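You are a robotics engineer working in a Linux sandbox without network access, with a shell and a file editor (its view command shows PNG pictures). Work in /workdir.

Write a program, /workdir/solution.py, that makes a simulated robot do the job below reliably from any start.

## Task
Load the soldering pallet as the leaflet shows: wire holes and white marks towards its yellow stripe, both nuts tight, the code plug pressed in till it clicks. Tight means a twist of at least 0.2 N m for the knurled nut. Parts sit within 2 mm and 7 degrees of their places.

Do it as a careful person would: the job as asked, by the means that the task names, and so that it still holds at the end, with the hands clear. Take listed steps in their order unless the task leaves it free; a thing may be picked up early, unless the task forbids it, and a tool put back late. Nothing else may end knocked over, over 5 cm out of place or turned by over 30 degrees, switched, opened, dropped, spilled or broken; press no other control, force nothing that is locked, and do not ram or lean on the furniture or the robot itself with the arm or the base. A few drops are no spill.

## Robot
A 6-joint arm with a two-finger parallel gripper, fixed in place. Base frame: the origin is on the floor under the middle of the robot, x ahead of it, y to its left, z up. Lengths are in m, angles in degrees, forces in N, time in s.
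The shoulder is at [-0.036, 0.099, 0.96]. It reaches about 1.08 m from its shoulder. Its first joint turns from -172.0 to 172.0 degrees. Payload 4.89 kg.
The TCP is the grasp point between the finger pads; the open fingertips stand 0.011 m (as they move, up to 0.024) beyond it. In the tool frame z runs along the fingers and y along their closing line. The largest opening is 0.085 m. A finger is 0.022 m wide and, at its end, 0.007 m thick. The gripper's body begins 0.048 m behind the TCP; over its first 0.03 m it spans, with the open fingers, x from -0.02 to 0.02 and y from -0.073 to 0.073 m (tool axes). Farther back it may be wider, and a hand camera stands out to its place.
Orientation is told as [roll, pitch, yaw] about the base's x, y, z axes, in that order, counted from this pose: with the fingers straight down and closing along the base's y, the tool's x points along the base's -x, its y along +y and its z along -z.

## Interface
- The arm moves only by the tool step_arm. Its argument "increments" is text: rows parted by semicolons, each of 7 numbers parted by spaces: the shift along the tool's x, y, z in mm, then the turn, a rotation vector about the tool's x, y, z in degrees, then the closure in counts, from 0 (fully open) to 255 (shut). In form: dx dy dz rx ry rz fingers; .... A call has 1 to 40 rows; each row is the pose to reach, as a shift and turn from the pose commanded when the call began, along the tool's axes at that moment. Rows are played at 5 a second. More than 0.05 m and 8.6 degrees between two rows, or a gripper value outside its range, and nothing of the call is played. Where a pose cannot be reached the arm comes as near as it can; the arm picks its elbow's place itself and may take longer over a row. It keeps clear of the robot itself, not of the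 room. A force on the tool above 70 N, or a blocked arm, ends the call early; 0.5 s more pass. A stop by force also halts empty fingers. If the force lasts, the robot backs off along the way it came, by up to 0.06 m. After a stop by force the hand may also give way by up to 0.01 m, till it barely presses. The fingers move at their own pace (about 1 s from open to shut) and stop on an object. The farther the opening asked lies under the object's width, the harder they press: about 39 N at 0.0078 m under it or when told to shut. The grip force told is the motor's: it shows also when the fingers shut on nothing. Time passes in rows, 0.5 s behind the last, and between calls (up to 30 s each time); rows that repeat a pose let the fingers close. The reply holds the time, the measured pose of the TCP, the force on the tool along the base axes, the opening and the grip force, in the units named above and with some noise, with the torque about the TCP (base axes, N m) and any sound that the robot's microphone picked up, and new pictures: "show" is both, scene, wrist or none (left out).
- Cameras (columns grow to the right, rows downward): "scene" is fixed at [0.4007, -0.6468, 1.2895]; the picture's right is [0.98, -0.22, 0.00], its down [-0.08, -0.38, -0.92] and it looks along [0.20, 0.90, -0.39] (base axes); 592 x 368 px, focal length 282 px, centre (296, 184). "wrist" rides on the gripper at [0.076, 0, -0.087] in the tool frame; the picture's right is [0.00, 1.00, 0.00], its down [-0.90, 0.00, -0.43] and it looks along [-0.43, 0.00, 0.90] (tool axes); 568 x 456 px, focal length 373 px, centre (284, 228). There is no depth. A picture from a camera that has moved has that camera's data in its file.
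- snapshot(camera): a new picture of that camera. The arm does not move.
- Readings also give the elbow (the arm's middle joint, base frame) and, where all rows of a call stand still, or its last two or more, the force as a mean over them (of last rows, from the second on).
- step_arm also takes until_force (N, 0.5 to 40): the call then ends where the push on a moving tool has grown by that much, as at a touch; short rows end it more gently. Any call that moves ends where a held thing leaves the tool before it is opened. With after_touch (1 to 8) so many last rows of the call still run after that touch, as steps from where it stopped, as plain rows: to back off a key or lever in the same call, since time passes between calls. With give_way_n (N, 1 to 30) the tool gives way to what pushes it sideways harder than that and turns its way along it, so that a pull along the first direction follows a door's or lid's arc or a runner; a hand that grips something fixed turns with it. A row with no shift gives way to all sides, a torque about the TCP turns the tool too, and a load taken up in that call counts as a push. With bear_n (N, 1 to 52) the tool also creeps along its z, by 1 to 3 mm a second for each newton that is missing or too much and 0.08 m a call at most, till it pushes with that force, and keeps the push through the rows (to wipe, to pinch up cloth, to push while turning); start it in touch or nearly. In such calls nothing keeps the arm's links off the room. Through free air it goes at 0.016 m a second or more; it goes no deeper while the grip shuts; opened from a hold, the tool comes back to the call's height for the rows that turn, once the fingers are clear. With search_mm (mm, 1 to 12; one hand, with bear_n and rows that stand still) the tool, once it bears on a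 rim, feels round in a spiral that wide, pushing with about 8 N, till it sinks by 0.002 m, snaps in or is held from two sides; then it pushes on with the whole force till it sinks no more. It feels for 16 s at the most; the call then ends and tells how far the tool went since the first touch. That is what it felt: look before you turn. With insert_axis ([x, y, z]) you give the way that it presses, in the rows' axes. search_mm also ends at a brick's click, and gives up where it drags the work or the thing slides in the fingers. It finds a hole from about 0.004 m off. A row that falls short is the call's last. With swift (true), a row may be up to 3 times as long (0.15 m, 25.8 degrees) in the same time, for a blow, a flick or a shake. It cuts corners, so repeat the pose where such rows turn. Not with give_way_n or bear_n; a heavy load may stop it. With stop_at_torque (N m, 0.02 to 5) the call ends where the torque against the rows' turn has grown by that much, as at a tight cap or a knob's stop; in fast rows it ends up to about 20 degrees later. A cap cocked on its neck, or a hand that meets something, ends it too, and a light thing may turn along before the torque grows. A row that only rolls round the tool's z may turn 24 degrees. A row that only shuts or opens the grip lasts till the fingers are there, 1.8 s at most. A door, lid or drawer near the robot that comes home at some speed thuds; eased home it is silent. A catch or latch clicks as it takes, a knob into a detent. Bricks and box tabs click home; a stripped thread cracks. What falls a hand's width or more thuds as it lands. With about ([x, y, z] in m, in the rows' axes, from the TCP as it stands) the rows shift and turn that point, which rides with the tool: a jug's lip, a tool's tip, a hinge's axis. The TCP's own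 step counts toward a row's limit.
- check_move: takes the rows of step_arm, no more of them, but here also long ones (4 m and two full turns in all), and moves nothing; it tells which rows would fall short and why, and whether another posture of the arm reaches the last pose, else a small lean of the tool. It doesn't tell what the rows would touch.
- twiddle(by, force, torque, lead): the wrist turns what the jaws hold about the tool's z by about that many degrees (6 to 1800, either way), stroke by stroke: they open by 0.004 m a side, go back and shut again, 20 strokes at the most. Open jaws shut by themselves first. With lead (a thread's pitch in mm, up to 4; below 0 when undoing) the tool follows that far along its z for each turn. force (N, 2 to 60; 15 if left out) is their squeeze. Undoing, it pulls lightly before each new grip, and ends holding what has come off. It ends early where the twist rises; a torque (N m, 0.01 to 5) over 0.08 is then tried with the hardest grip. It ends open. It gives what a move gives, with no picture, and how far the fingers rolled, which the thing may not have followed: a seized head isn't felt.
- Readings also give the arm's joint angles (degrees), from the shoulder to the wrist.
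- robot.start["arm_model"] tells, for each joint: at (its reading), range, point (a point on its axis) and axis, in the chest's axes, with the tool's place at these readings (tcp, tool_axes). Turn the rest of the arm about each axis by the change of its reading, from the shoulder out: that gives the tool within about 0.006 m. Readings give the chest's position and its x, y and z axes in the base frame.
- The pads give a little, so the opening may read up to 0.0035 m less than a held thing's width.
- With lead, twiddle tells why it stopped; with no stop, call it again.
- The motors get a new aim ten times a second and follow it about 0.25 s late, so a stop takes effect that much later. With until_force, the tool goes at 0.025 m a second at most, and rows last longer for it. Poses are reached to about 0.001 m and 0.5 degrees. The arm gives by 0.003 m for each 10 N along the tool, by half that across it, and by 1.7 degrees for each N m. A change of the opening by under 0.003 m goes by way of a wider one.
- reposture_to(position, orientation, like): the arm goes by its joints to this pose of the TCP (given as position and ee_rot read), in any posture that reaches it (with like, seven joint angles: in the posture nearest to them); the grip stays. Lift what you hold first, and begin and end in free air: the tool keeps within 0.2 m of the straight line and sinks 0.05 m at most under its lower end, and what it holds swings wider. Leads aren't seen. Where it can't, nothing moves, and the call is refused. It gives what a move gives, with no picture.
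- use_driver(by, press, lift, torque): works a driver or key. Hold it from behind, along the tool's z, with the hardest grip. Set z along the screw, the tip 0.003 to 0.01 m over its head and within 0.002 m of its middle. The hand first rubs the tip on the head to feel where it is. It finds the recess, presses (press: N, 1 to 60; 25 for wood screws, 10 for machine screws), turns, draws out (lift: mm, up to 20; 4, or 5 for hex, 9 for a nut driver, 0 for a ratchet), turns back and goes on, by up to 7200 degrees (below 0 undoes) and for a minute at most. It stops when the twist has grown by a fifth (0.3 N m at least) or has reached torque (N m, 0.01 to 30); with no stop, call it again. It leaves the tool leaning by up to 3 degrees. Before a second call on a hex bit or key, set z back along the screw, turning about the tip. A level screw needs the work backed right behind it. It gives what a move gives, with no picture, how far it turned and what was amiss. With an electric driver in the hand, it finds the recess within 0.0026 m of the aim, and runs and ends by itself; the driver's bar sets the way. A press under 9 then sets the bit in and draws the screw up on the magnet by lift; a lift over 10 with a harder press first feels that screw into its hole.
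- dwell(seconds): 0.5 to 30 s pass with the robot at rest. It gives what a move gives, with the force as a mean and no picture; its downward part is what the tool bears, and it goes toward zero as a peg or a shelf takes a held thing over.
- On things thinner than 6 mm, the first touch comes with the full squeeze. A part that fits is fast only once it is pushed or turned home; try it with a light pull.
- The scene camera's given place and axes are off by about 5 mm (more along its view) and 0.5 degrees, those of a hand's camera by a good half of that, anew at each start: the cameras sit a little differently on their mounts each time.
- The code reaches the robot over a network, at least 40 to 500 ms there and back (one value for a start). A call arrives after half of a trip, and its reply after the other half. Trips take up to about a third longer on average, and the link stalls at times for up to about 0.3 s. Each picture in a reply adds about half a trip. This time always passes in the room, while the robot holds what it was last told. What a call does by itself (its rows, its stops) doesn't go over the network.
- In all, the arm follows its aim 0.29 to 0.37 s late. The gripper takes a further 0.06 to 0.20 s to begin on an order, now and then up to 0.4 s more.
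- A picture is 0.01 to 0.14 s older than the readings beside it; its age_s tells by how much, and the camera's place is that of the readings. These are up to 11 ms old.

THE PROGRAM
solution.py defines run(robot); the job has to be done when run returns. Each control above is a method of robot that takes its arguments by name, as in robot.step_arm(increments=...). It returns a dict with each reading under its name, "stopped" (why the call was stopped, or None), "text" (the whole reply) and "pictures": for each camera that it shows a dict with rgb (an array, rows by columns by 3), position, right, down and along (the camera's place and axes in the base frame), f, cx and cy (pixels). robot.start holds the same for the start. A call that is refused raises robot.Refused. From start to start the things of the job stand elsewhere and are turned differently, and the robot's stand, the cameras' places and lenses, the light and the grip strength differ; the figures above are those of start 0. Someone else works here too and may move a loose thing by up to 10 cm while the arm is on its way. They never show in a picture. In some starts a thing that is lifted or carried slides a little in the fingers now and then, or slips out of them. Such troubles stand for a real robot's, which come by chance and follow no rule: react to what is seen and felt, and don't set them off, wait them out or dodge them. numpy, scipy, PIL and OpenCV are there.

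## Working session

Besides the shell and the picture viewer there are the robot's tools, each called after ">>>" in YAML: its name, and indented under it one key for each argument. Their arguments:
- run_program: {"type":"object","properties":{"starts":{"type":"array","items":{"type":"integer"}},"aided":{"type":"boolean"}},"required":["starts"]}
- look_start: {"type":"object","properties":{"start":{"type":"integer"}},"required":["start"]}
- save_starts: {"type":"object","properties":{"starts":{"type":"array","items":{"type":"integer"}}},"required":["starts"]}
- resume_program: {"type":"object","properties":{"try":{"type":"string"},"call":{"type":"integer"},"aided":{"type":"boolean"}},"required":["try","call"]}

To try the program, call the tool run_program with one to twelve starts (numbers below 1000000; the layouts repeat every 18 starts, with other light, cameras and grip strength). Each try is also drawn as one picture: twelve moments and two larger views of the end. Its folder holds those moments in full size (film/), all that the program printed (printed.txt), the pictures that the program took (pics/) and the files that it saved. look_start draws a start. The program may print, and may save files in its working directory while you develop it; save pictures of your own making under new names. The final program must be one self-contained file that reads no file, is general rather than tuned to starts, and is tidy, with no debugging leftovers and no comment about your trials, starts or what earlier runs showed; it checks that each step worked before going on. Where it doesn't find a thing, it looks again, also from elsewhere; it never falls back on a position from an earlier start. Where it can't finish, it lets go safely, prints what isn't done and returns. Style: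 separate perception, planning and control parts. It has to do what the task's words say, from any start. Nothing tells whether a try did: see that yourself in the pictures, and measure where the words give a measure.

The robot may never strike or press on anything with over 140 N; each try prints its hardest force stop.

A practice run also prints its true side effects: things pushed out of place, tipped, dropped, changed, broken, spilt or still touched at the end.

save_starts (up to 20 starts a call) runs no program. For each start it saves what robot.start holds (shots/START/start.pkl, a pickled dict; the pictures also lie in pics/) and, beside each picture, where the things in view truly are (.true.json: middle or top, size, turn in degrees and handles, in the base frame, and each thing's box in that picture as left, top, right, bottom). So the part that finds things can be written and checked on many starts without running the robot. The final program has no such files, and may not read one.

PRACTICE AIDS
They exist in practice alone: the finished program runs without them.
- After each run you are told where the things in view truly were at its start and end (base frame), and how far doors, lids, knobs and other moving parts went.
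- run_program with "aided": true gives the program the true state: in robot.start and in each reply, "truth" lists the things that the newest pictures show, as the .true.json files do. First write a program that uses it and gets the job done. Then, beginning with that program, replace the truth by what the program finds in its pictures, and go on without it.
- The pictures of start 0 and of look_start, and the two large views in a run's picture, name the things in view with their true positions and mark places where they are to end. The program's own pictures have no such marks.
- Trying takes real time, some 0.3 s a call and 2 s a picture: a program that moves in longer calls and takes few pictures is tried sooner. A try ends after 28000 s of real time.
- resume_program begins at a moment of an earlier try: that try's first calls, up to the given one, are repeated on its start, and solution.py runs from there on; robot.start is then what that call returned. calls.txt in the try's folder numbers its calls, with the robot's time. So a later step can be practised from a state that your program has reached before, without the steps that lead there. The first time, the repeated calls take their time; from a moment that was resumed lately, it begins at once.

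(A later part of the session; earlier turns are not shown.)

```bash
cd /workdir && cat dev/src/80_job.py; cat dev/debug.py dev/exp1.py dev/runs.py dev/build.sh
```

```text
# ======================================================================================
# The job
# ======================================================================================

# The pallet is inspected after each stage, before the next one covers it.
STAGES = (TERMINAL_PLACES + RELAY_PLACES, BOARD_PLACES, (BAR_PLACE,), NUT_PLACES, (PLUG_PLACE,))
PALLET_VIEWS = ((0, 5), (90, 35), (0, 45), (-90, 35), (180, 15))    # headings and slants


class Job:
    """Goes through the leaflet's steps, and starts a step anew when it goes wrong."""

    def __init__(self, robot):
        self.scene = Scene()
        self.worker = Worker(robot, self.scene)
        self.surveys = 0
        self.focus = None           # where the hand last worked
        self.uninspected = set()    # places that were filled after the last inspection
        self.nuts_tight = False

    # ---- Looking the table over

    def find_pallet(self):
        worker, scene = self.worker, self.scene
        for x, y in ((0.6, 0.33), (0.6, 0.5), (0.6, 0.1), (0.5, 0.3), (0.6, -0.15), (0.7, 0.35)):
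            view = worker.look(np.array([x, y, TABLE]), [unit([0.35, 0, -1])], 0.52)
            if not view:
                continue
            if not scene.pallet:
                worker.camera.balance(worker.arm.reply["pictures"]["wrist"]["rgb"])
                view = View(worker.arm.reply["pictures"]["wrist"], view.tool, view.gap, worker.camera)
            fit = find_standing(PALLET, Chart([view], (x - 0.35, y - 0.5), (x + 0.45, y + 0.55)))
            if fit and fit.edges + fit.area > 0.9:
                scene.pallet = scene.pallet or Thing(PALLET, fit.pose)
                scene.move_pallet(fit.pose)
                return view
        raise Setback("the pallet wasn't found")

    def view_pallet(self, angles):
        views = [self.worker.look(self.scene.pallet.pose[:3, 3] + 0.02 * Z,
                                  [looking(around + aside, tilt) for aside in (0, 15, -15)], 0.24, costs=[0, 60, 60])
                 for around, tilt in angles]
        if not any(views):
            raise Setback("the pallet can't be looked at")
        return [view for view in views if view]

    def measure_pallet(self, views):
        """Fits the pallet to views from all sides; that also shows how the camera is mounted."""
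        scene, views = self.scene, views + self.view_pallet(PALLET_VIEWS)
        seed = climb(PALLET, scene.pallet.pose[None], views, 3 * MM, 5, freedom=(1, 1, 0, 0, 0, 1))[0][0]
        scene.move_pallet(refine(PALLET, seed, views, STANDING, scene.screens(scene.pallet),
                                 reaches=(12, 8, 5, 3, 2), calibrate=True).pose)

    def sweep(self, offsets, middle):
        """Views of the table around a point; each sweep looks from other directions."""
        aside, views = (0.0, 0.4, -0.4)[self.surveys % 3], []
        self.surveys += 1
        for offset in offsets:
            target = np.r_[middle[:2] + offset, TABLE]
            ahead = 0.1 if target[0] < self.scene.pallet.pose[0, 3] else 0.33
            ways = unit([[ahead, aside, -1], [ahead + 0.25, aside / 2, -1]])
            views.append(self.worker.look(target, ways, 0.36, above=10, costs=[0, 60]))
        return [view for view in views if view]

    def sweep_table(self):
        rows = (0.22, 0.04, -0.14, -0.32) if self.surveys == 0 else (0.27, 0.11, -0.05, -0.21, -0.37)
        offsets = [(-0.13, y) for y in rows] + [(0.05, y) for y in rows[::-1]]
        return self.sweep(offsets, self.scene.pallet.pose[:3, 3])

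    def sweep_around(self, point):
        return self.sweep([(-0.05, 0.07), (-0.05, -0.07), (0.05, -0.07), (0.05, 0.07)], point)

    def begin(self):
        scene, overview = self.scene, self.find_pallet()
        middle = scene.pallet.pose[:3, 3]

        def place_leaflets(views, offsets):
            scene.leaflets = [Thing(LEAFLET, find_leaflet(views, middle + offset * Y).pose) for offset in offsets]

        place_leaflets([overview], [0])
        views = self.sweep_table()
        self.measure_pallet(views + [overview])
        place_leaflets(views + [overview], [0, -0.5])
        self.focus = middle
        scene.take_stock(views)
        if any(scene.missing(shape) for shape in SIGNS):
            scene.take_stock(views + self.sweep_table(), anywhere=True)

    def examine(self, part):
        """Measures a part from close by."""
        worker, scene = self.worker, self.scene
        self.focus = part.centre
        views = worker.look_around(part, 3)
        fit, lead = identify(part, views, scene.screens(part))
        for _ in range(3):
            if not fit or lead > 0.1:
                break
            part.pose = fit.pose
            views = worker.look_around(part, 1, views, slant=45)
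            fit, lead = identify(part, views, scene.screens(part))
        if not fit:
            scene.loose.remove(part)
            scene.decoys.append(part)
            raise Setback(f"the {part.shape.name} is not where it was thought to be")
        part.pose, part.merit = fit.pose, fit.merit

    def inspect(self, places):
        """Looks at the pallet from three sides. Parts that don't sit right count as loose again."""
        scene, views = self.scene, self.view_pallet(PALLET_VIEWS[1:4])
        self.worker.follow_pallet(views)
        for place in places:
            part = scene.loaded[place]
            fit = seen_in_place(place, scene.pallet, views, scene.screens(part))
            scene.unload(place)
            if fit:
                part.pose = fit.pose
                scene.load(place, part)
        self.uninspected.clear()

    # ---- Loading

    def next_part(self, place):
        """A loose part for the place: one that lies there already, else one that nothing lies on."""
        scene = self.scene
        for _ in range(3):
            parts = scene.parts(place.shape)
            if parts:
                there = scene.lying_on(Thing(place.shape, place.on(scene.pallet)))
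                return min(parts, key=lambda part: (part not in there, len(scene.lying_on(part)), -part.merit))
            scene.take_stock(self.sweep_table(), anywhere=True)
            scene.decoys.clear()
        raise Setback(f"no {place.shape.name} was found")

    def plan_aside(self, part):
        others = self.scene.without(part)
        return self.worker.planner.aside(part, others, free_surfaces(self.scene.chart, others))

    def move_aside(self, part, plan):
        if not plan:
            raise Setback(f"the fingers can't get at the {part.shape.name}")
        self.worker.pick_up(part, plan)
        return self.worker.set_down(plan.end, plan.end_play)

    def load(self, place):
        """Brings a part into its place, setting it down between if it lies awkwardly."""
        worker, scene = self.worker, self.scene
        part = self.next_part(place)
        for moves in range(5):
            self.examine(part)
            for some in PLACES:
                if some.shape is part.shape and some not in scene.loaded and some.takes(part.pose, scene.pallet):
                    return scene.load(some, part)
            in_the_way = scene.lying_on(part) + scene.lying_on(Thing(place.shape, place.on(scene.pallet)))
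            other = next((other for other in in_the_way if other is not part), None)
            if other:
                self.examine(other)
                self.move_aside(other, self.plan_aside(other))
                continue
            plan = worker.planner.direct(part, place, scene.pallet, scene.without(part))
            if not plan or plan.cost > 3.0 + moves:
                plan = self.plan_aside(part) or plan
            if not plan or plan.pallet is None:
                part = self.move_aside(part, plan)
                continue
            worker.pick_up(part, plan)
            self.focus = place.on(scene.pallet)[:3, 3]
            self.uninspected.add(place)
            part = worker.fit(place)
            if seen_in_place(place, scene.pallet, [worker.view()], scene.screens(part)):
                return scene.load(place, part)
        raise Setback(f"the {place.shape.name} can't be brought into its place")

    def tighten_nuts(self):
        """Tightens the nuts by turns, so that the bar stays level, till one no longer gives."""
        self.uninspected.update(NUT_PLACES)
        for count, place in enumerate(NUT_PLACES[::-1] * 3):
            nut = self.scene.loaded[place]
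            self.focus = nut.centre
            rolled = self.worker.tighten(nut)
            nut.pose = place.on(self.scene.pallet)
            if count > 1 and rolled < 90:
                self.nuts_tight = True
                return
        raise Setback("the nuts keep giving")

    # ---- Going on after a setback

    def free_hand(self):
        """Takes the hand up, and sets down what it holds."""
        worker, scene = self.worker, self.scene
        if worker.held and not worker.holding():
            self.focus, worker.held = worker.arm.pose[:3, 3], None
        worker.rise()
        if worker.held:
            part = Thing(worker.held.shape, worker.arm.pose @ worker.held.pose)
            grip = inverse(worker.held.pose)
            up = min(part.shape.rests, key=lambda up: angle(up, -grip[:3, 2]))
            end = worker.planner.berth(part, grip, worker.plan.width, up, scene.things,
                                       free_surfaces(scene.chart, scene.things))
            self.focus = worker.set_down(*(end or (worker.plan.start, worker.plan.play))).centre

    def recover(self):
        """Frees the hand, and looks what has changed."""
        scene = self.scene
        self.free_hand()
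        if scene.chart:
            views = self.view_pallet(PALLET_VIEWS[:1])
            if not recheck(scene.pallet, views, scene.screens(scene.pallet), 2 * MM):
                self.measure_pallet([self.find_pallet()])
            scene.take_stock(self.sweep_around(self.focus), anywhere=True)

    def next_step(self):
        """The first step that is still to be done, or None."""
        if not self.scene.chart:
            return self.begin
        for places in STAGES:
            for place in places:
                if place not in self.scene.loaded:
                    return partial(self.load, place)
            if self.uninspected.intersection(places):
                return partial(self.inspect, places)
            if places is NUT_PLACES and not self.nuts_tight:
                return self.tighten_nuts
        return None

    def work(self):
        """Takes step after step, till the job is done or too many have gone wrong in a row."""
        setbacks = 0
        for _ in range(80):
            try:
                if setbacks:
                    self.recover()
                step = self.next_step()
                if not step:
                    return
                step()
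                setbacks = 0
            except Setback as setback:
                print(f"Setback: {setback}.")
                setbacks += 1
                if setbacks > 6:
                    return

    def left_to_do(self):
        left = [f"a {place.shape.name} is not in its place" for place in PLACES if place not in self.scene.loaded]
        return left + ["the nuts are not tight"] * (not self.nuts_tight)

    def run(self):
        try:
            self.work()
        finally:
            with suppress(Setback):
                self.free_hand()
            left = self.left_to_do()
            print(f"Not done: {'; '.join(left)}." if left else "The pallet is loaded.")


def run(robot):
    Job(robot).run()


# ---- dev only: logging
import pickle as _pk, time as _time, traceback as _tb
_LOG={'views':[],'calls':[]}; _CAP=[2600]
_TN={'clamp bar':'clamp bar','board':'relay board','knurled nut':'knurled nut','screw terminal':'screw terminal','relay':'cube relay','code plug':'code plug','pallet':'soldering pallet'}
_J=[None]
def _say(*a): print('%6.0f'%_J[0].worker.arm.reply['clock'],*a,flush=True)
def _mm(v): return '(%s)'%' '.join('%.1f'%(x*1000) for x in v)
def _rv(T): return '[%s]'%' '.join('%.1f'%x for x in Rotation.from_matrix(T[:3,:3]).as_rotvec(degrees=True))
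def _truth(shape,T):
    ts=[t for t in (_J[0].worker.arm.reply.get('truth') or []) if t['name']==_TN.get(shape.name)]
    if not ts: return ''
    c=apply(T,shape.middle); t=min(ts,key=lambda t:np.linalg.norm(c-t['centre']))
    return ' true:%s tilt %s/%.0f yaw %s/%.1f'%(_mm(c-t['centre']),t.get('tilt'),angle(T[:3,2],Z),t.get('yaw'),np.degrees(np.arctan2(T[1,0],T[0,0])))
def _wrap(owner,name,after=None,before=None):
    f=getattr(owner,name) if not isinstance(owner,dict) else owner[name]
    def g(*a,**k):
        if before: before(*a,**k)
        r=f(*a,**k)
        if after: after(r,*a,**k)
        return r
    if isinstance(owner,dict): owner[name]=g
    else: setattr(owner,name,g)
def _view(r,w):
    p=dict(w.arm.reply['pictures']['wrist']); p.pop('rgb'); r.n=len(_LOG['views'])
    _LOG['views'].append(dict(pic=p,call=len(_LOG['calls']),tool=r.tool,gap=r.gap,mount=w.camera.mount.copy(),gains=w.camera.gains,light=w.camera.table_light,truth=w.arm.reply.get('truth'),held=w.held and (w.held.shape.name,w.held.pose.copy()),things=[(t.shape.name,t.pose.copy()) for t in w.scene.things],clock=w.arm.reply['clock']))
_wrap(Worker,'view',_view)
G=globals()
def _setup(robot): pass
_wrap(G,'identify',lambda r,t,v,s:_say('identify',t.shape.name,'v%s'%[x.n for x in v],'lead %.2f'%r[1],*(('e%.2f a%.2f'%(r[0].edges,r[0].area),'at',_mm(apply(r[0].pose,t.shape.middle)-_J[0].scene.pallet.pose[:3,3]),'tilt %.0f'%angle(r[0].pose[:3,2],Z),_truth(t.shape,r[0].pose)) if r[0] else ('NONE',))))
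_wrap(G,'find_in_hand',lambda r,h,v:_say(' in hand v%d e%.2f a%.2f moved'%(v.n,r.edges,r.area),_mm(apply(r.pose,h.shape.middle)-h.centre),_rv(r.pose@inverse(h.pose)),'gap %.1f'%(v.gap*1000),_truth(h.shape,v.tool@r.pose)))
def _plan(w,part,p):
    _say(' pick','D' if p.pallet is not None else 'A%.0f'%angle(p.end[:3,2],Z),'c%.1f w%.0f tip%s tilt %.0f>%.0f play %.0f/%.0f'%(p.cost,p.width*1000,_mm(apply(p.grip,fingertip(p.width)*Z)),angle((p.start@p.grip)[:3,2],-Z),angle((p.end@p.grip)[:3,2],-Z),p.play*1000,p.end_play*1000))
_wrap(Worker,'pick_up',lambda r,w,part,p:_say(' lifted gap %.1f grip %.0f'%(w.arm.gap*1000,w.arm.reply['grip_force'])),_plan)
_SEAT=[None]
_wrap(Worker,'bring_to',lambda r,w,p:_SEAT.__setitem__(0,r))
def _state(w):
    s=''
    if w.held and _SEAT[0] is not None:
        D=inverse(_J[0].scene.pallet.pose)[:3,:3]; T=w.arm.pose@w.held.pose; s='off%s %s'%(_mm(D@(T-_SEAT[0])[:3,3]),_rv(pose(D)@T@inverse(_SEAT[0])@pose(D.T)))
    return s+' F%s gap %.1f'%(np.round(w.arm.force,1).tolist(),w.arm.gap*1000)
def _extra(t): return ' | '.join(l for l in t.split('\n') if l and not any(l.startswith(k) for k in ('clock','position','ee_rot','wrist_','finger_gap','grip_force','joint ang','elbow','chest','mean force','truth','joints allow','stopped')))[:200]
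_wrap(Worker,'bring_to',lambda r,w,p:_say(' over',_state(w)))
_wrap(Arm,'feel',lambda r,a,*x,**k:r and _say('  touch',_state(_J[0].worker),'short %.1f'%(distance(a.pose,x[0])*1000),'' if 'changed by as much' in str(a.reply['stopped']) else a.reply['stopped']))
_wrap(Arm,'bear',lambda r,a,*x,**k:_say('  bear',x,_state(_J[0].worker),str(a.reply['stopped'])[:14],_extra(a.reply['text'])))
_wrap(Arm,'twiddle',lambda r,a,*x,**k:_say('  twiddle',k['by'],'z %.1f'%((a.pose[2,3]-TABLE)*1000),_state(_J[0].worker),str(a.reply['stopped'])[:40],_extra(a.reply['text'])))
_wrap(Worker,'let_go',lambda r,w,p:_SEAT.__setitem__(0,None),lambda w,p:_say(' let go',_state(w)))
_call0=Arm._call
class _Cap(BaseException): pass
def _call1(self,control,**k):
    if self.reply['clock']>_CAP[0]: raise _Cap()
    aim=self.aim.copy(); _call0(self,control,**k); r=self.reply
    _LOG['calls'].append(dict(control=control,args=k,aim=aim,pose=self.pose,reply={a:b for a,b in r.items() if a not in('pictures','truth')}))
    for key in r:
        if key not in _KEYS and r[key] is not None: _say('  KEY',key,r[key])
    if r['stopped'] and not any(w in r['stopped'] for w in ('changed by as much','it sank and bears','torque asked for')): _say('  STOP',r['stopped'],np.round(self.force,1).tolist())
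_KEYS=['stopped','text','clock','position','ee_rot','wrist_force','wrist_torque','finger_gap','grip_force','joint angles','elbow','chest position','chest axes','pictures','truth','mean force','fingers rolled','strokes',"joints allow a turn about the tool's z of",'the tool went since the first touch']
Arm._call=_call1
_mp=Scene.move_pallet
def _mp1(s,T):
    d=inverse(s.pallet.pose)@T
    if distance(d,pose())>.0003 or turn_between(d,pose())>.12: _say('  pallet moved',_mm(d[:3,3]),_rv(d))
    _mp(s,T)
Scene.move_pallet=_mp1
_wrap(Scene,'take_stock',lambda r,s,v,**k:_say('stock v%d-%d'%(v[0].n,v[-1].n),' '.join('%s:%.2f'%(t.shape.name.split()[-1],t.merit) for t in s.loose if t.shape in SIGNS),'missing',[sh.name for sh in SIGNS if s.missing(sh)]+[sh.name for sh in FURNISHINGS if not s.parts(sh)]))
_wrap(G,'recheck',lambda r,t,v,s,*x:(r is None or len(v)==1 and r.edges+r.area<1.1) and _say('  recheck',t.shape.name,[x.n for x in v],r and 'e%.2f a%.2f view %.2f'%(r.edges,r.area,r.in_view)))
_ref=refine
def refine(shape,T,views,*a,**k):
    f=_ref(shape,T,views,*a,**k)
    import sys
    who=sys._getframe(1).f_code.co_name
    if who=='seen_in_place' and len(views)==1: _LAST[0]=f
    if who=='follow_pallet' and f.edges<.6: _say('  pallet e%.2f'%f.edges,[v.n for v in views])
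    return f
_LAST=[None]
def _sip(r,place,pal,views,scr):
    f=r or (_LAST[0] if len(views)==1 else None); T=place.on(pal)
    _say(' in place' if r else ' NOT in place',place.shape.name,'v%s'%[v.n for v in views],*(('e%.2f a%.2f w%.2f'%(f.edges,f.area,f.in_view),_mm((inverse(T)@f.pose)[:3,3]),_rv(inverse(T)@f.pose)) if f else ()),_truth(place.shape,T))
_wrap(G,'seen_in_place',_sip)
def run(robot):
    t0=_time.process_time(); j=Job(robot); _J[0]=j; _setup(robot)
    try: j.run()
    except _Cap: print('CAP')
    except Exception: print(_tb.format_exc()[-1500:])
    finally:
        _pk.dump(_LOG,open('views.pkl','wb')); print('cpu %.0f s, %d views, clock %.0f'%(_time.process_time()-t0,len(_LOG['views']),j.worker.arm.reply['clock']))
# ---- dev only: sub-jobs
_T,_R,_B,_N=TERMINAL_PLACES,RELAY_PLACES,BOARD_PLACES,NUT_PLACES; _A=(BAR_PLACE,); _P=(PLUG_PLACE,)
_SUB={4:(_B,_A,_N,_P),11:(_B,_A,_N,_P),5:(_T[:1],_B,_A,_N,_P),9:(_B,_A,_N,_P),15:(_B,_A,_N,_P),0:(_B,_A,_N,_P),
      14:(_P,_T+_R,_B),17:(_P,_R,_A,_N),7:(_P,_T[:2],_A,_N),1:(_P,_T[:1],_A,_N),3:(_P,_T[:1]+_R[:1],_A,_N),2:(_P,_R[:1],_B,_A,_N)}
_V={}
def _setup(robot):
    k=_IDS[tuple(robot.start['position'])]; _V['k']=k; G['STAGES']=_SUB[k]; _CAP[0]=950
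    _V['force']={4:15,11:35,5:25,9:25,15:35,0:15}.get(k,25); print('start',k,_V)
_np0=Job.next_part
def _np1(self,place):
    p=_np0(self,place); parts=self.scene.parts(place.shape)
    if self.scene.lying_on(Thing(place.shape,place.on(self.scene.pallet))): return p
    return max(parts,key=lambda q:round(angle(q.pose[:3,2],Z)/15)+5*len(self.scene.lying_on(q))+q.merit*.1)
Job.next_part=_np1
def _nuts(w):
    w.view(); ts=w.arm.reply.get('truth') or []
    _say('   truth',[(t['name'][-3:],round(t['centre'][1],3),t['foot_top_z'][0],t['yaw'],t['tilt']) for t in ts if t['name'] in('knurled nut','clamp bar') and t['centre'][2]>.775])
def _start_nut(self,place,seat):
    self.touch_down(seat)
    if _V['k']!=0:
        self.arm.bear(8,search_mm=3); self.arm.ease_off()
    self.check_grip(); _nuts(self)
    for by in ((360,360,360) if _V['k'] in (4,11,7) else (1080,)):
        self.arm.twiddle(by=by,force=_V['force'],lead=1.0); _nuts(self)
        if self.arm.reply['stopped']: break
    return True
Worker.start_nut=_start_nut
def _tighten(self,nut):
    self.reach_nut(nut); rolled=0.; a=self.arm
    for _ in range(5):
        a.twiddle(by=1800,force=_V['force'],torque=0.3,lead=1.0); rolled+=a.reply['fingers rolled']; stop=a.reply['stopped']; _nuts(self)
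        if stop: break
    if 'torque asked' in str(stop):
        a.set_opening(.018); T=a.pose.copy(); t0=a.reply['wrist_torque'][2]
        a.play(a.aim@pose(turn(Z,np.arange(1,21)*.6)),stop_at_torque=.25)
        _say('   proof turned %.1f torque %.2f>%.2f grip %.0f'%(turn_between(T,a.pose),t0,a.reply['wrist_torque'][2],a.reply['grip_force']),a.reply['stopped'])
        a.set_opening(.04); _nuts(self)
    self.rise()
    if 'torque asked' not in str(stop): raise Setback('not tight')
    return rolled
Worker.tighten=_tighten
def _press(self,place,seat):
    a=self.arm; self.touch_down(seat)
    if _V['k']%2: a.set_opening(0); _say('  shut grip',a.reply['grip_force'],_state(self))
    a.bear(8,search_mm=3)
    for f in (14,20,28,36,46):
        if 'click' in a.reply['text']: break
        a.bear(f)
    a.ease_off(); _say('  eased',_state(self))
    a.slide(shifted(a.aim,1.5*MM*Z)); _say('  pulled',_state(self)); a.slide(shifted(a.aim,-1.5*MM*Z)); self.check_hold()
    return True
Worker.press_in=_press
from lib import *
import pickle,os
SH={s.name:s for s in (PALLET,TERMINAL,RELAY,BOARD,BAR,NUT,PLUG,LEAFLET,*FURNISHINGS)}
TN={'clamp bar':'clamp bar','board':'relay board','knurled nut':'knurled nut','screw terminal':'screw terminal','relay':'cube relay','code plug':'code plug','pallet':'soldering pallet'}
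def rundir(r): return sorted(glob.glob('/workdir/runs/*_start%s'%r))[-1] if str(r).isdigit() else '/workdir/runs/'+r
def load(r):
    d=rundir(r); V=pickle.load(open(d+'/views.pkl','rb'))
    if isinstance(V,dict): 
        for v in V['views']: v['dir']=d
        return V['views']
    return V
def calls(r): return pickle.load(open(rundir(r)+'/views.pkl','rb'))['calls']
def mkview(v,cam=None):
    p=dict(v['pic'])
    p['rgb']=cv2.imdecode(p['rgb'],1) if 'rgb' in p else cv2.imread('%s/pics/%03d_wrist.png'%(v['dir'],v['call']))[...,::-1]
    w=View(p,v['tool'],v['gap'],cam or Camera(v['mount'].copy(),v['gains'],v['light'])); return w
def things(v): return [Thing(SH[n],T.copy()) for n,T in v['things']]
def truth(v,shape,c):
    ts=[t for t in (v['truth'] or []) if t['name']==TN[shape.name]]
    return min(ts,key=lambda t:np.linalg.norm(c-t['centre'])) if ts else None
def mm(v): return '(%s)'%' '.join('%5.1f'%(x*1000) for x in v)
def rv(T): return '[%s]'%' '.join('%5.1f'%x for x in Rotation.from_matrix(T[:3,:3]).as_rotvec(degrees=True))
def tile(ims,n,path):
    h=max(i.shape[0] for i in ims); w=max(i.shape[1] for i in ims)
    ims=[cv2.copyMakeBorder(i,0,h-i.shape[0],0,w-i.shape[1],0) for i in ims]; ims+=[ims[0]*0]*(-len(ims)%n)
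    cv2.imwrite(path,np.vstack([np.hstack(ims[i:i+n]) for i in range(0,len(ims),n)]))
#!/bin/bash
cd /workdir; cat dev/src/*.py "$@" > solution.py; python3 -c "import ast;ast.parse(open('solution.py').read())"
```

```bash
cd /workdir && ls runs/ && ls runs/012_start17 && grep -v "KEY stopped in row" runs/012_start17/printed.txt | cut -c1-230 | head -150
```

```text
002_start13
003_start13
005_start13
006_start13
007_start17
008_start14
008_start17
009_start18
009_start19
009_start20
009_start21
009_start22
009_start23
009_start24
009_start25
010_start26
010_start27
010_start28
010_start29
010_start30
010_start31
010_start33
010_start34
011_start4
012_start0
012_start1
012_start11
012_start14
012_start15
012_start17
012_start2
012_start3
012_start4
012_start5
012_start7
012_start9
calls.txt
film
film.png
pics
printed.txt
solution.py
views.pkl
start 17 {'k': 17, 'force': 25}
Setback: the pallet wasn't found.
    86   pallet moved (-2.5 0.9 -0.0) [0.0 0.0 -0.1]
    86 stock v1-8 bar:1.00 board:1.69 board:1.67 board:1.66 nut:1.76 nut:1.72 terminal:1.84 terminal:1.73 terminal:1.73 relay:1.88 relay:1.76 relay:1.50 plug:1.45 missing []
   134 identify code plug v[14, 15, 16] lead 0.37 e0.77 a0.74 at (3.4 -385.8 16.2) tilt 0  true:(0.5 0.2 -0.8) tilt 0/0 yaw 94.0/6.1
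   134  pick D c0.4 w15 tip(-0.0 0.0 17.1) tilt 0>0 play 7/4
   158  lifted gap 15.0 grip 32
   163  in hand v18 e0.71 a0.97 moved (-5.5 0.0 9.7) [0.1 -36.9 0.0] gap 15.0  true:(3.9 -4.2 -10.5) tilt 1/37 yaw 63.0/-45.1
   168  in hand v19 e0.60 a0.97 moved (-0.1 -0.0 0.1) [-0.0 0.0 -0.0] gap 15.0  true:(-0.8 1.3 -11.8) tilt 37/0 yaw 60.0/-45.3
   172  over off(-0.6 -0.2 15.0) [-0.4 0.2 0.2] F[0.0, 0.5, -0.2] gap 15.0
   178   shut grip 32.0 off(0.3 -0.6 -2.7) [-0.4 0.2 0.2] F[0.0, 0.2, 2.7] gap 15.0
   195   bear (8,) off(-2.1 -2.0 -9.2) [-1.5 1.1 -1.2] F[0.3, -0.4, 7.5] gap 15.0 None the tool went since the first touch: [-0.0008, 0.0013, -0.0067]
   198   bear (14,) off(-2.1 -0.8 -10.4) [-1.1 1.1 -2.4] F[-0.2, -0.8, 11.9] gap 15.0 None 
   200   bear (20,) off(-2.2 -0.9 -10.6) [-1.3 1.2 -2.4] F[-0.6, -0.5, 18.6] gap 15.0 None 
   202   bear (28,) off(-2.2 -1.0 -10.6) [-1.3 1.3 -2.4] F[-2.9, -0.2, 26.8] gap 15.0 None 
   204   bear (36,) off(-2.2 -0.9 -10.6) [-1.4 1.4 -2.4] F[-4.9, -0.0, 34.3] gap 15.0 None 
   206   bear (46,) off(-2.3 -1.0 -10.6) [-1.5 1.5 -2.4] F[-7.7, -0.5, 44.1] gap 15.0 None 
   207   eased off(-2.1 -0.9 -10.6) [-1.3 1.1 -2.4] F[-1.6, -2.2, 19.0] gap 15.0
   208   pulled off(-2.1 -0.9 -10.5) [-1.1 1.0 -2.4] F[1.4, -1.8, 13.0] gap 15.0
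   211  in hand v20 e0.21 a1.00 moved (3.2 -0.0 -4.0) [-0.0 -0.0 -0.0] gap 15.0  true:(-0.6 1.0 -9.2) tilt 66/2 yaw 48.0/-47.4
   211  let go off(-2.3 -1.0 -10.5) [-1.1 1.1 -2.4] F[-0.5, -0.8, 16.0] gap 15.0
   218  NOT in place code plug v[21] e0.42 a0.51 w0.99 (-0.4 -0.0 -0.0) [0.0 -0.0 -0.0]  true:(-0.9 4.0 -1.9) tilt 89/0 yaw 45.0/-90.0
   234 identify code plug v[22, 23, 24] lead 0.18 e0.60 a0.81 at (38.4 -125.8 27.2) tilt 90  true:(-0.5 0.2 0.2) tilt 89/90 yaw 45.0/-135.6
   234  pick D c3.9 w15 tip(-1.2 0.0 26.5) tilt 37>52 play 7/4
   265  lifted gap 14.9 grip 29
   272  in hand v26 e0.71 a0.45 moved (0.7 0.0 -0.6) [0.0 -0.0 0.0] gap 14.9  true:(-0.6 0.0 0.5) tilt 1/0 yaw -103.0/-45.0
   278  in hand v27 e0.62 a0.60 moved (0.0 0.0 -0.0) [0.0 -0.0 0.0] gap 14.9  true:(-0.3 -0.1 0.9) tilt 1/0 yaw -103.0/-45.0
   282  over off(-0.5 -0.5 14.8) [-0.1 0.1 -0.1] F[0.1, -0.5, -0.7] gap 14.9
   285   touch off(-0.1 -0.6 7.6) [-0.1 0.1 -0.0] F[-0.2, 0.4, -3.6] gap 14.9 short 10.6 
   286   shut grip 28.2 off(0.0 -0.5 8.5) [-0.1 0.1 -0.1] F[-0.5, 0.0, -2.4] gap 14.9
   295   bear (8,) off(-2.4 -1.2 0.8) [-0.6 -0.3 -2.4] F[-0.1, -0.2, 6.8] gap 14.9 stopped in row the tool went since the first touch: [-0.0008, 0.0023, -0.0055]
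   297   KEY heard snap
   297   bear (14,) off(-1.9 -1.1 -0.5) [-1.0 0.0 -2.5] F[-1.7, -1.7, 11.6] gap 14.9 None heard: snap
   299   bear (20,) off(-1.3 -0.9 -1.0) [-1.0 0.1 -2.4] F[-2.7, -2.5, 18.1] gap 14.9 None 
   301   bear (28,) off(-0.8 -0.5 -3.8) [-1.1 0.2 -2.4] F[-2.5, -3.8, 23.0] gap 14.9 None 
   303   bear (36,) off(-0.9 -0.4 -5.4) [-1.1 0.5 -2.5] F[-4.5, -4.1, 31.4] gap 14.9 None 
   305   bear (46,) off(-1.1 -0.4 -5.4) [-1.2 0.9 -2.4] F[-7.3, -4.0, 43.3] gap 14.9 None 
   306   eased off(-0.9 -0.3 -5.4) [-0.7 0.1 -2.6] F[-1.1, -3.4, 15.0] gap 14.9
   308   pulled off(-0.8 -0.3 -5.4) [-0.7 -0.0 -2.5] F[-0.9, -4.6, 13.0] gap 14.9
   311  in hand v28 e0.52 a0.93 moved (1.2 0.0 -0.9) [-0.0 -0.0 -0.0] gap 14.9  true:(0.1 0.9 -4.7) tilt 1/1 yaw -102.0/-47.5
   311  let go off(-0.9 -0.3 -3.9) [-0.8 0.1 -2.5] F[-1.3, -4.7, 15.1] gap 14.9
   317  in place code plug v[29] e0.79 a0.94 w0.95 (-0.6 -0.2 0.0) [0.0 -0.0 -13.7]  true:(0.1 -0.0 -0.9) tilt 1/0 yaw -102.0/-90.0
   334  in place code plug v[30, 31, 32] e0.89 a0.95 w0.67 (-0.2 -0.2 0.6) [0.4 -0.7 -16.7]  true:(0.2 0.1 -0.9) tilt 1/0 yaw -102.0/-89.9
   351 identify relay v[33, 34, 35] lead 0.80 e0.90 a0.84 at (39.1 209.0 7.4) tilt 90  true:(0.1 0.0 -0.6) tilt 90/90 yaw -176.0/10.6
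   351  pick A90 c8.8 w19 tip(0.4 -0.1 17.2) tilt 23>22 play 7/7
   385  lifted gap 19.1 grip 45
   391  in hand v37 e0.91 a0.84 moved (-0.0 -0.1 -0.0) [-0.0 -0.0 -0.0] gap 19.1  true:(-0.2 -0.2 -0.0) tilt 90/90 yaw 83.0/-15.2
   399   touch  F[0.5, 0.0, 0.6] gap 19.1 short 7.7 
   400  let go  F[-0.1, 0.7, 0.2] gap 19.1
   419 identify relay v[38, 39, 40] lead 0.68 e0.93 a0.81 at (40.4 -219.0 22.6) tilt 90  true:(-0.5 0.1 -0.4) tilt 90/90 yaw 73.0/-90.1
   419  pick A10 c2.8 w19 tip(-1.1 -0.1 9.1) tilt 30>50 play 7/7
   444  lifted gap 18.6 grip 45
   450  in hand v42 e1.00 a0.74 moved (-0.4 0.1 0.4) [-0.0 -0.0 0.0] gap 18.6  true:(-0.3 0.3 -0.6) tilt 10/10 yaw 120.0/120.0
   458   touch  F[0.0, 0.0, 0.0] gap 18.6 short 7.9 
   459  let go  F[1.2, 0.6, 0.1] gap 18.6
   480 identify relay v[43, 44, 45] lead 1.06 e0.90 a0.62 at (-19.1 -332.0 11.2) tilt 0  true:(-0.1 -0.0 0.2) tilt 0/0 yaw 120.0/120.6
   480  pick D c1.1 w19 tip(0.0 -0.1 9.4) tilt 0>0 play 7/4
   506  lifted gap 18.6 grip 45
   513  in hand v47 e0.80 a0.60 moved (0.0 0.2 0.5) [0.0 -0.0 0.0] gap 18.6  true:(-0.4 0.3 -0.6) tilt 1/0 yaw -91.0/-90.4
   518  in hand v48 e0.86 a0.52 moved (0.0 0.0 0.1) [0.0 -0.0 0.0] gap 18.6  true:(-0.7 0.4 -1.1) tilt 0/0 yaw -90.0/-89.9
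   522  over off(0.8 -0.5 9.2) [0.0 -0.3 0.0] F[0.3, -0.9, 0.1] gap 18.6
   526   touch off(-0.2 -0.2 -0.7) [0.0 -0.3 0.0] F[-0.2, 0.4, 0.5] gap 18.6 short 2.5 
   526  let go off(-0.2 -0.2 -0.7) [0.0 -0.3 0.0] F[-0.2, 0.4, 0.5] gap 18.6
   531  in place relay v[49] e0.91 a0.81 w0.87 (0.1 -0.1 0.0) [-0.0 0.0 -0.1]  true:(-0.2 0.0 -0.0) tilt 0/0 yaw -90.0/-89.9
   547 identify relay v[50, 51, 52] lead 0.64 e0.89 a0.75 at (-16.8 157.4 7.5) tilt 90  true:(0.2 -0.6 -0.5) tilt 90/90 yaw -12.0/171.5
   547  pick A20 c4.0 w19 tip(2.2 -0.1 9.0) tilt 15>55 play 7/7
   574  lifted gap 18.6 grip 33
   582  in hand v54 e0.83 a0.74 moved (-0.3 -0.1 0.2) [0.0 0.0 -0.0] gap 18.6  true:(-0.3 0.7 -0.2) tilt 21/20 yaw -59.0/-59.5
   591   touch  F[0.0, 0.3, 0.4] gap 18.6 short 8.4 
   592  let go  F[0.1, 0.1, 0.3] gap 18.6
   613 identify relay v[55, 56, 57] lead 0.96 e0.84 a0.68 at (-16.7 -334.5 10.9) tilt 0  true:(-0.7 0.5 -0.1) tilt 0/0 yaw -59.0/-58.4
   613  pick D c1.1 w19 tip(0.0 -0.1 9.4) tilt 0>0 play 7/4
   635  lifted gap 18.8 grip 33
   640  in hand v59 e0.73 a0.58 moved (0.0 0.2 -0.4) [0.0 -0.0 0.0] gap 18.8  true:(-0.1 -0.8 -0.1) tilt 0/0 yaw -90.0/-89.8
   645  in hand v60 e0.83 a0.46 moved (-0.0 0.0 0.1) [-0.0 -0.0 0.0] gap 18.8  true:(-0.5 -0.6 0.1) tilt 0/0 yaw -90.0/-89.8
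   650  over off(-0.4 -0.6 9.1) [-0.2 0.4 0.1] F[0.1, -0.1, 0.1] gap 18.8
   653   touch off(-0.0 0.0 0.5) [-0.2 0.4 0.1] F[0.2, 0.0, 0.8] gap 18.8 short 3.5 
   653  let go off(-0.0 0.0 0.5) [-0.2 0.4 0.1] F[0.2, 0.0, 0.8] gap 18.8
   658  in place relay v[61] e0.96 a0.85 w0.87 (-0.3 -0.1 0.0) [-0.0 0.0 -0.1]  true:(-0.1 0.0 -0.0) tilt 0/0 yaw -90.0/-89.9
   674 identify relay v[62, 63, 64] lead 1.03 e0.90 a0.74 at (94.1 148.9 11.0) tilt 0  true:(0.1 -0.1 0.0) tilt 0/0 yaw -1.0/-0.8
   674  pick D c2.4 w19 tip(-0.6 -0.1 10.8) tilt 15>15 play 7/4
   703  lifted gap 18.8 grip 45
   708  in hand v66 e0.83 a0.56 moved (-0.0 -0.1 0.0) [-0.0 -0.0 -0.0] gap 18.8  true:(0.0 0.7 -0.5) tilt 0/0 yaw -90.0/-89.9
   713  in hand v67 e0.90 a0.52 moved (0.0 -0.0 0.1) [-0.0 0.0 -0.0] gap 18.8  true:(-0.5 -0.1 0.2) tilt 0/0 yaw -90.0/-89.9
   717  over off(-0.9 0.1 8.6) [0.2 -0.2 0.0] F[0.1, -0.6, -1.0] gap 18.8
   721   touch off(0.2 0.4 -0.2) [0.2 -0.2 0.1] F[1.4, -0.5, 0.2] gap 18.8 short 3.0 
   721  let go off(0.2 0.4 -0.2) [0.2 -0.2 0.1] F[1.4, -0.5, 0.2] gap 18.8
   726  in place relay v[68] e0.86 a0.75 w0.83 (-0.1 0.5 0.0) [0.0 0.0 -0.5]  true:(-0.0 0.0 -0.0) tilt 0/0 yaw -90.0/-89.9
   744  in place relay v[69, 70, 71] e0.89 a0.66 w0.80 (0.2 -0.2 0.4) [0.3 -0.9 0.0]  true:(-0.2 0.1 -0.0) tilt 0/0 yaw -90.0/-89.9
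   744  in place relay v[69, 70, 71] e0.88 a0.68 w0.81 (0.1 -0.1 0.3) [0.0 -1.2 -0.7]  true:(-0.1 0.1 -0.0) tilt 0/0 yaw -90.0/-89.9
   744  in place relay v[69, 70, 71] e0.85 a0.67 w0.81 (-0.1 0.3 0.2) [0.5 1.0 -0.2]  true:(-0.0 0.1 -0.0) tilt 0/0 yaw -90.0/-89.9
   763 identify clamp bar v[72, 73, 74] lead 0.41 e0.78 a0.58 at (-157.8 -312.8 20.5) tilt 64  true:(0.3 -0.6 -0.5) tilt 63/64 yaw -87.0/93.4
   763  pick A0 c2.6 w18 tip(-0.3 0.0 4.7) tilt 64>8 play 7/7
   785   touch  F[-0.1, -0.6, 0.1] gap 32.5 short 1.4 
Setback: the fingers met something on the way to the clamp bar.
   808   recheck board [80, 77] None
   808 stock v77-80 bar:1.36 board:1.69 board:1.66 nut:1.76 nut:1.72 terminal:1.84 terminal:1.73 terminal:1.73 board:1.39 missing []
   827 identify clamp bar v[81, 82, 83] lead 0.43 e0.79 a0.55 at (-158.0 -312.6 20.3) tilt 65  true:(0.1 -0.5 -0.7) tilt 63/65 yaw -87.0/93.3
   827  pick A0 c2.7 w18 tip(-0.3 0.0 4.7) tilt 64>8 play 7/7
   842   touch  F[0.4, 0.0, -0.1] gap 32.1 short 3.9 
Setback: the fingers met something on the way to the clamp bar.
   864 stock v86-89 bar:1.33 board:1.69 board:1.66 nut:1.76 nut:1.72 terminal:1.84 terminal:1.73 terminal:1.73 board:1.39 missing []
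   881 identify clamp bar v[90, 91, 92] lead 0.28 e0.76 a0.44 at (-157.8 -312.9 20.7) tilt 64  true:(0.3 -0.8 -0.3) tilt 63/64 yaw -87.0/93.4
   881  pick A0 c2.5 w18 tip(-0.3 0.0 4.7) tilt 64>8 play 7/7
   899   touch  F[-0.4, -0.3, -0.4] gap 31.8 short 2.4 
Setback: the fingers met something on the way to the clamp bar.
   923 stock v95-98 bar:1.21 board:1.69 board:1.66 nut:1.76 nut:1.72 terminal:1.84 terminal:1.73 terminal:1.73 board:1.39 missing []
   941 identify clamp bar v[99, 100, 101] lead 0.42 e0.85 a0.58 at (-158.0 -313.3 20.1) tilt 65  true:(0.1 -1.2 -0.9) tilt 63/65 yaw -87.0/93.4
   941  pick A0 c2.9 w18 tip(-0.1 0.0 5.9) tilt 65>8 play 7/7
CAP
cpu 165 s, 102 views, clock 951
```

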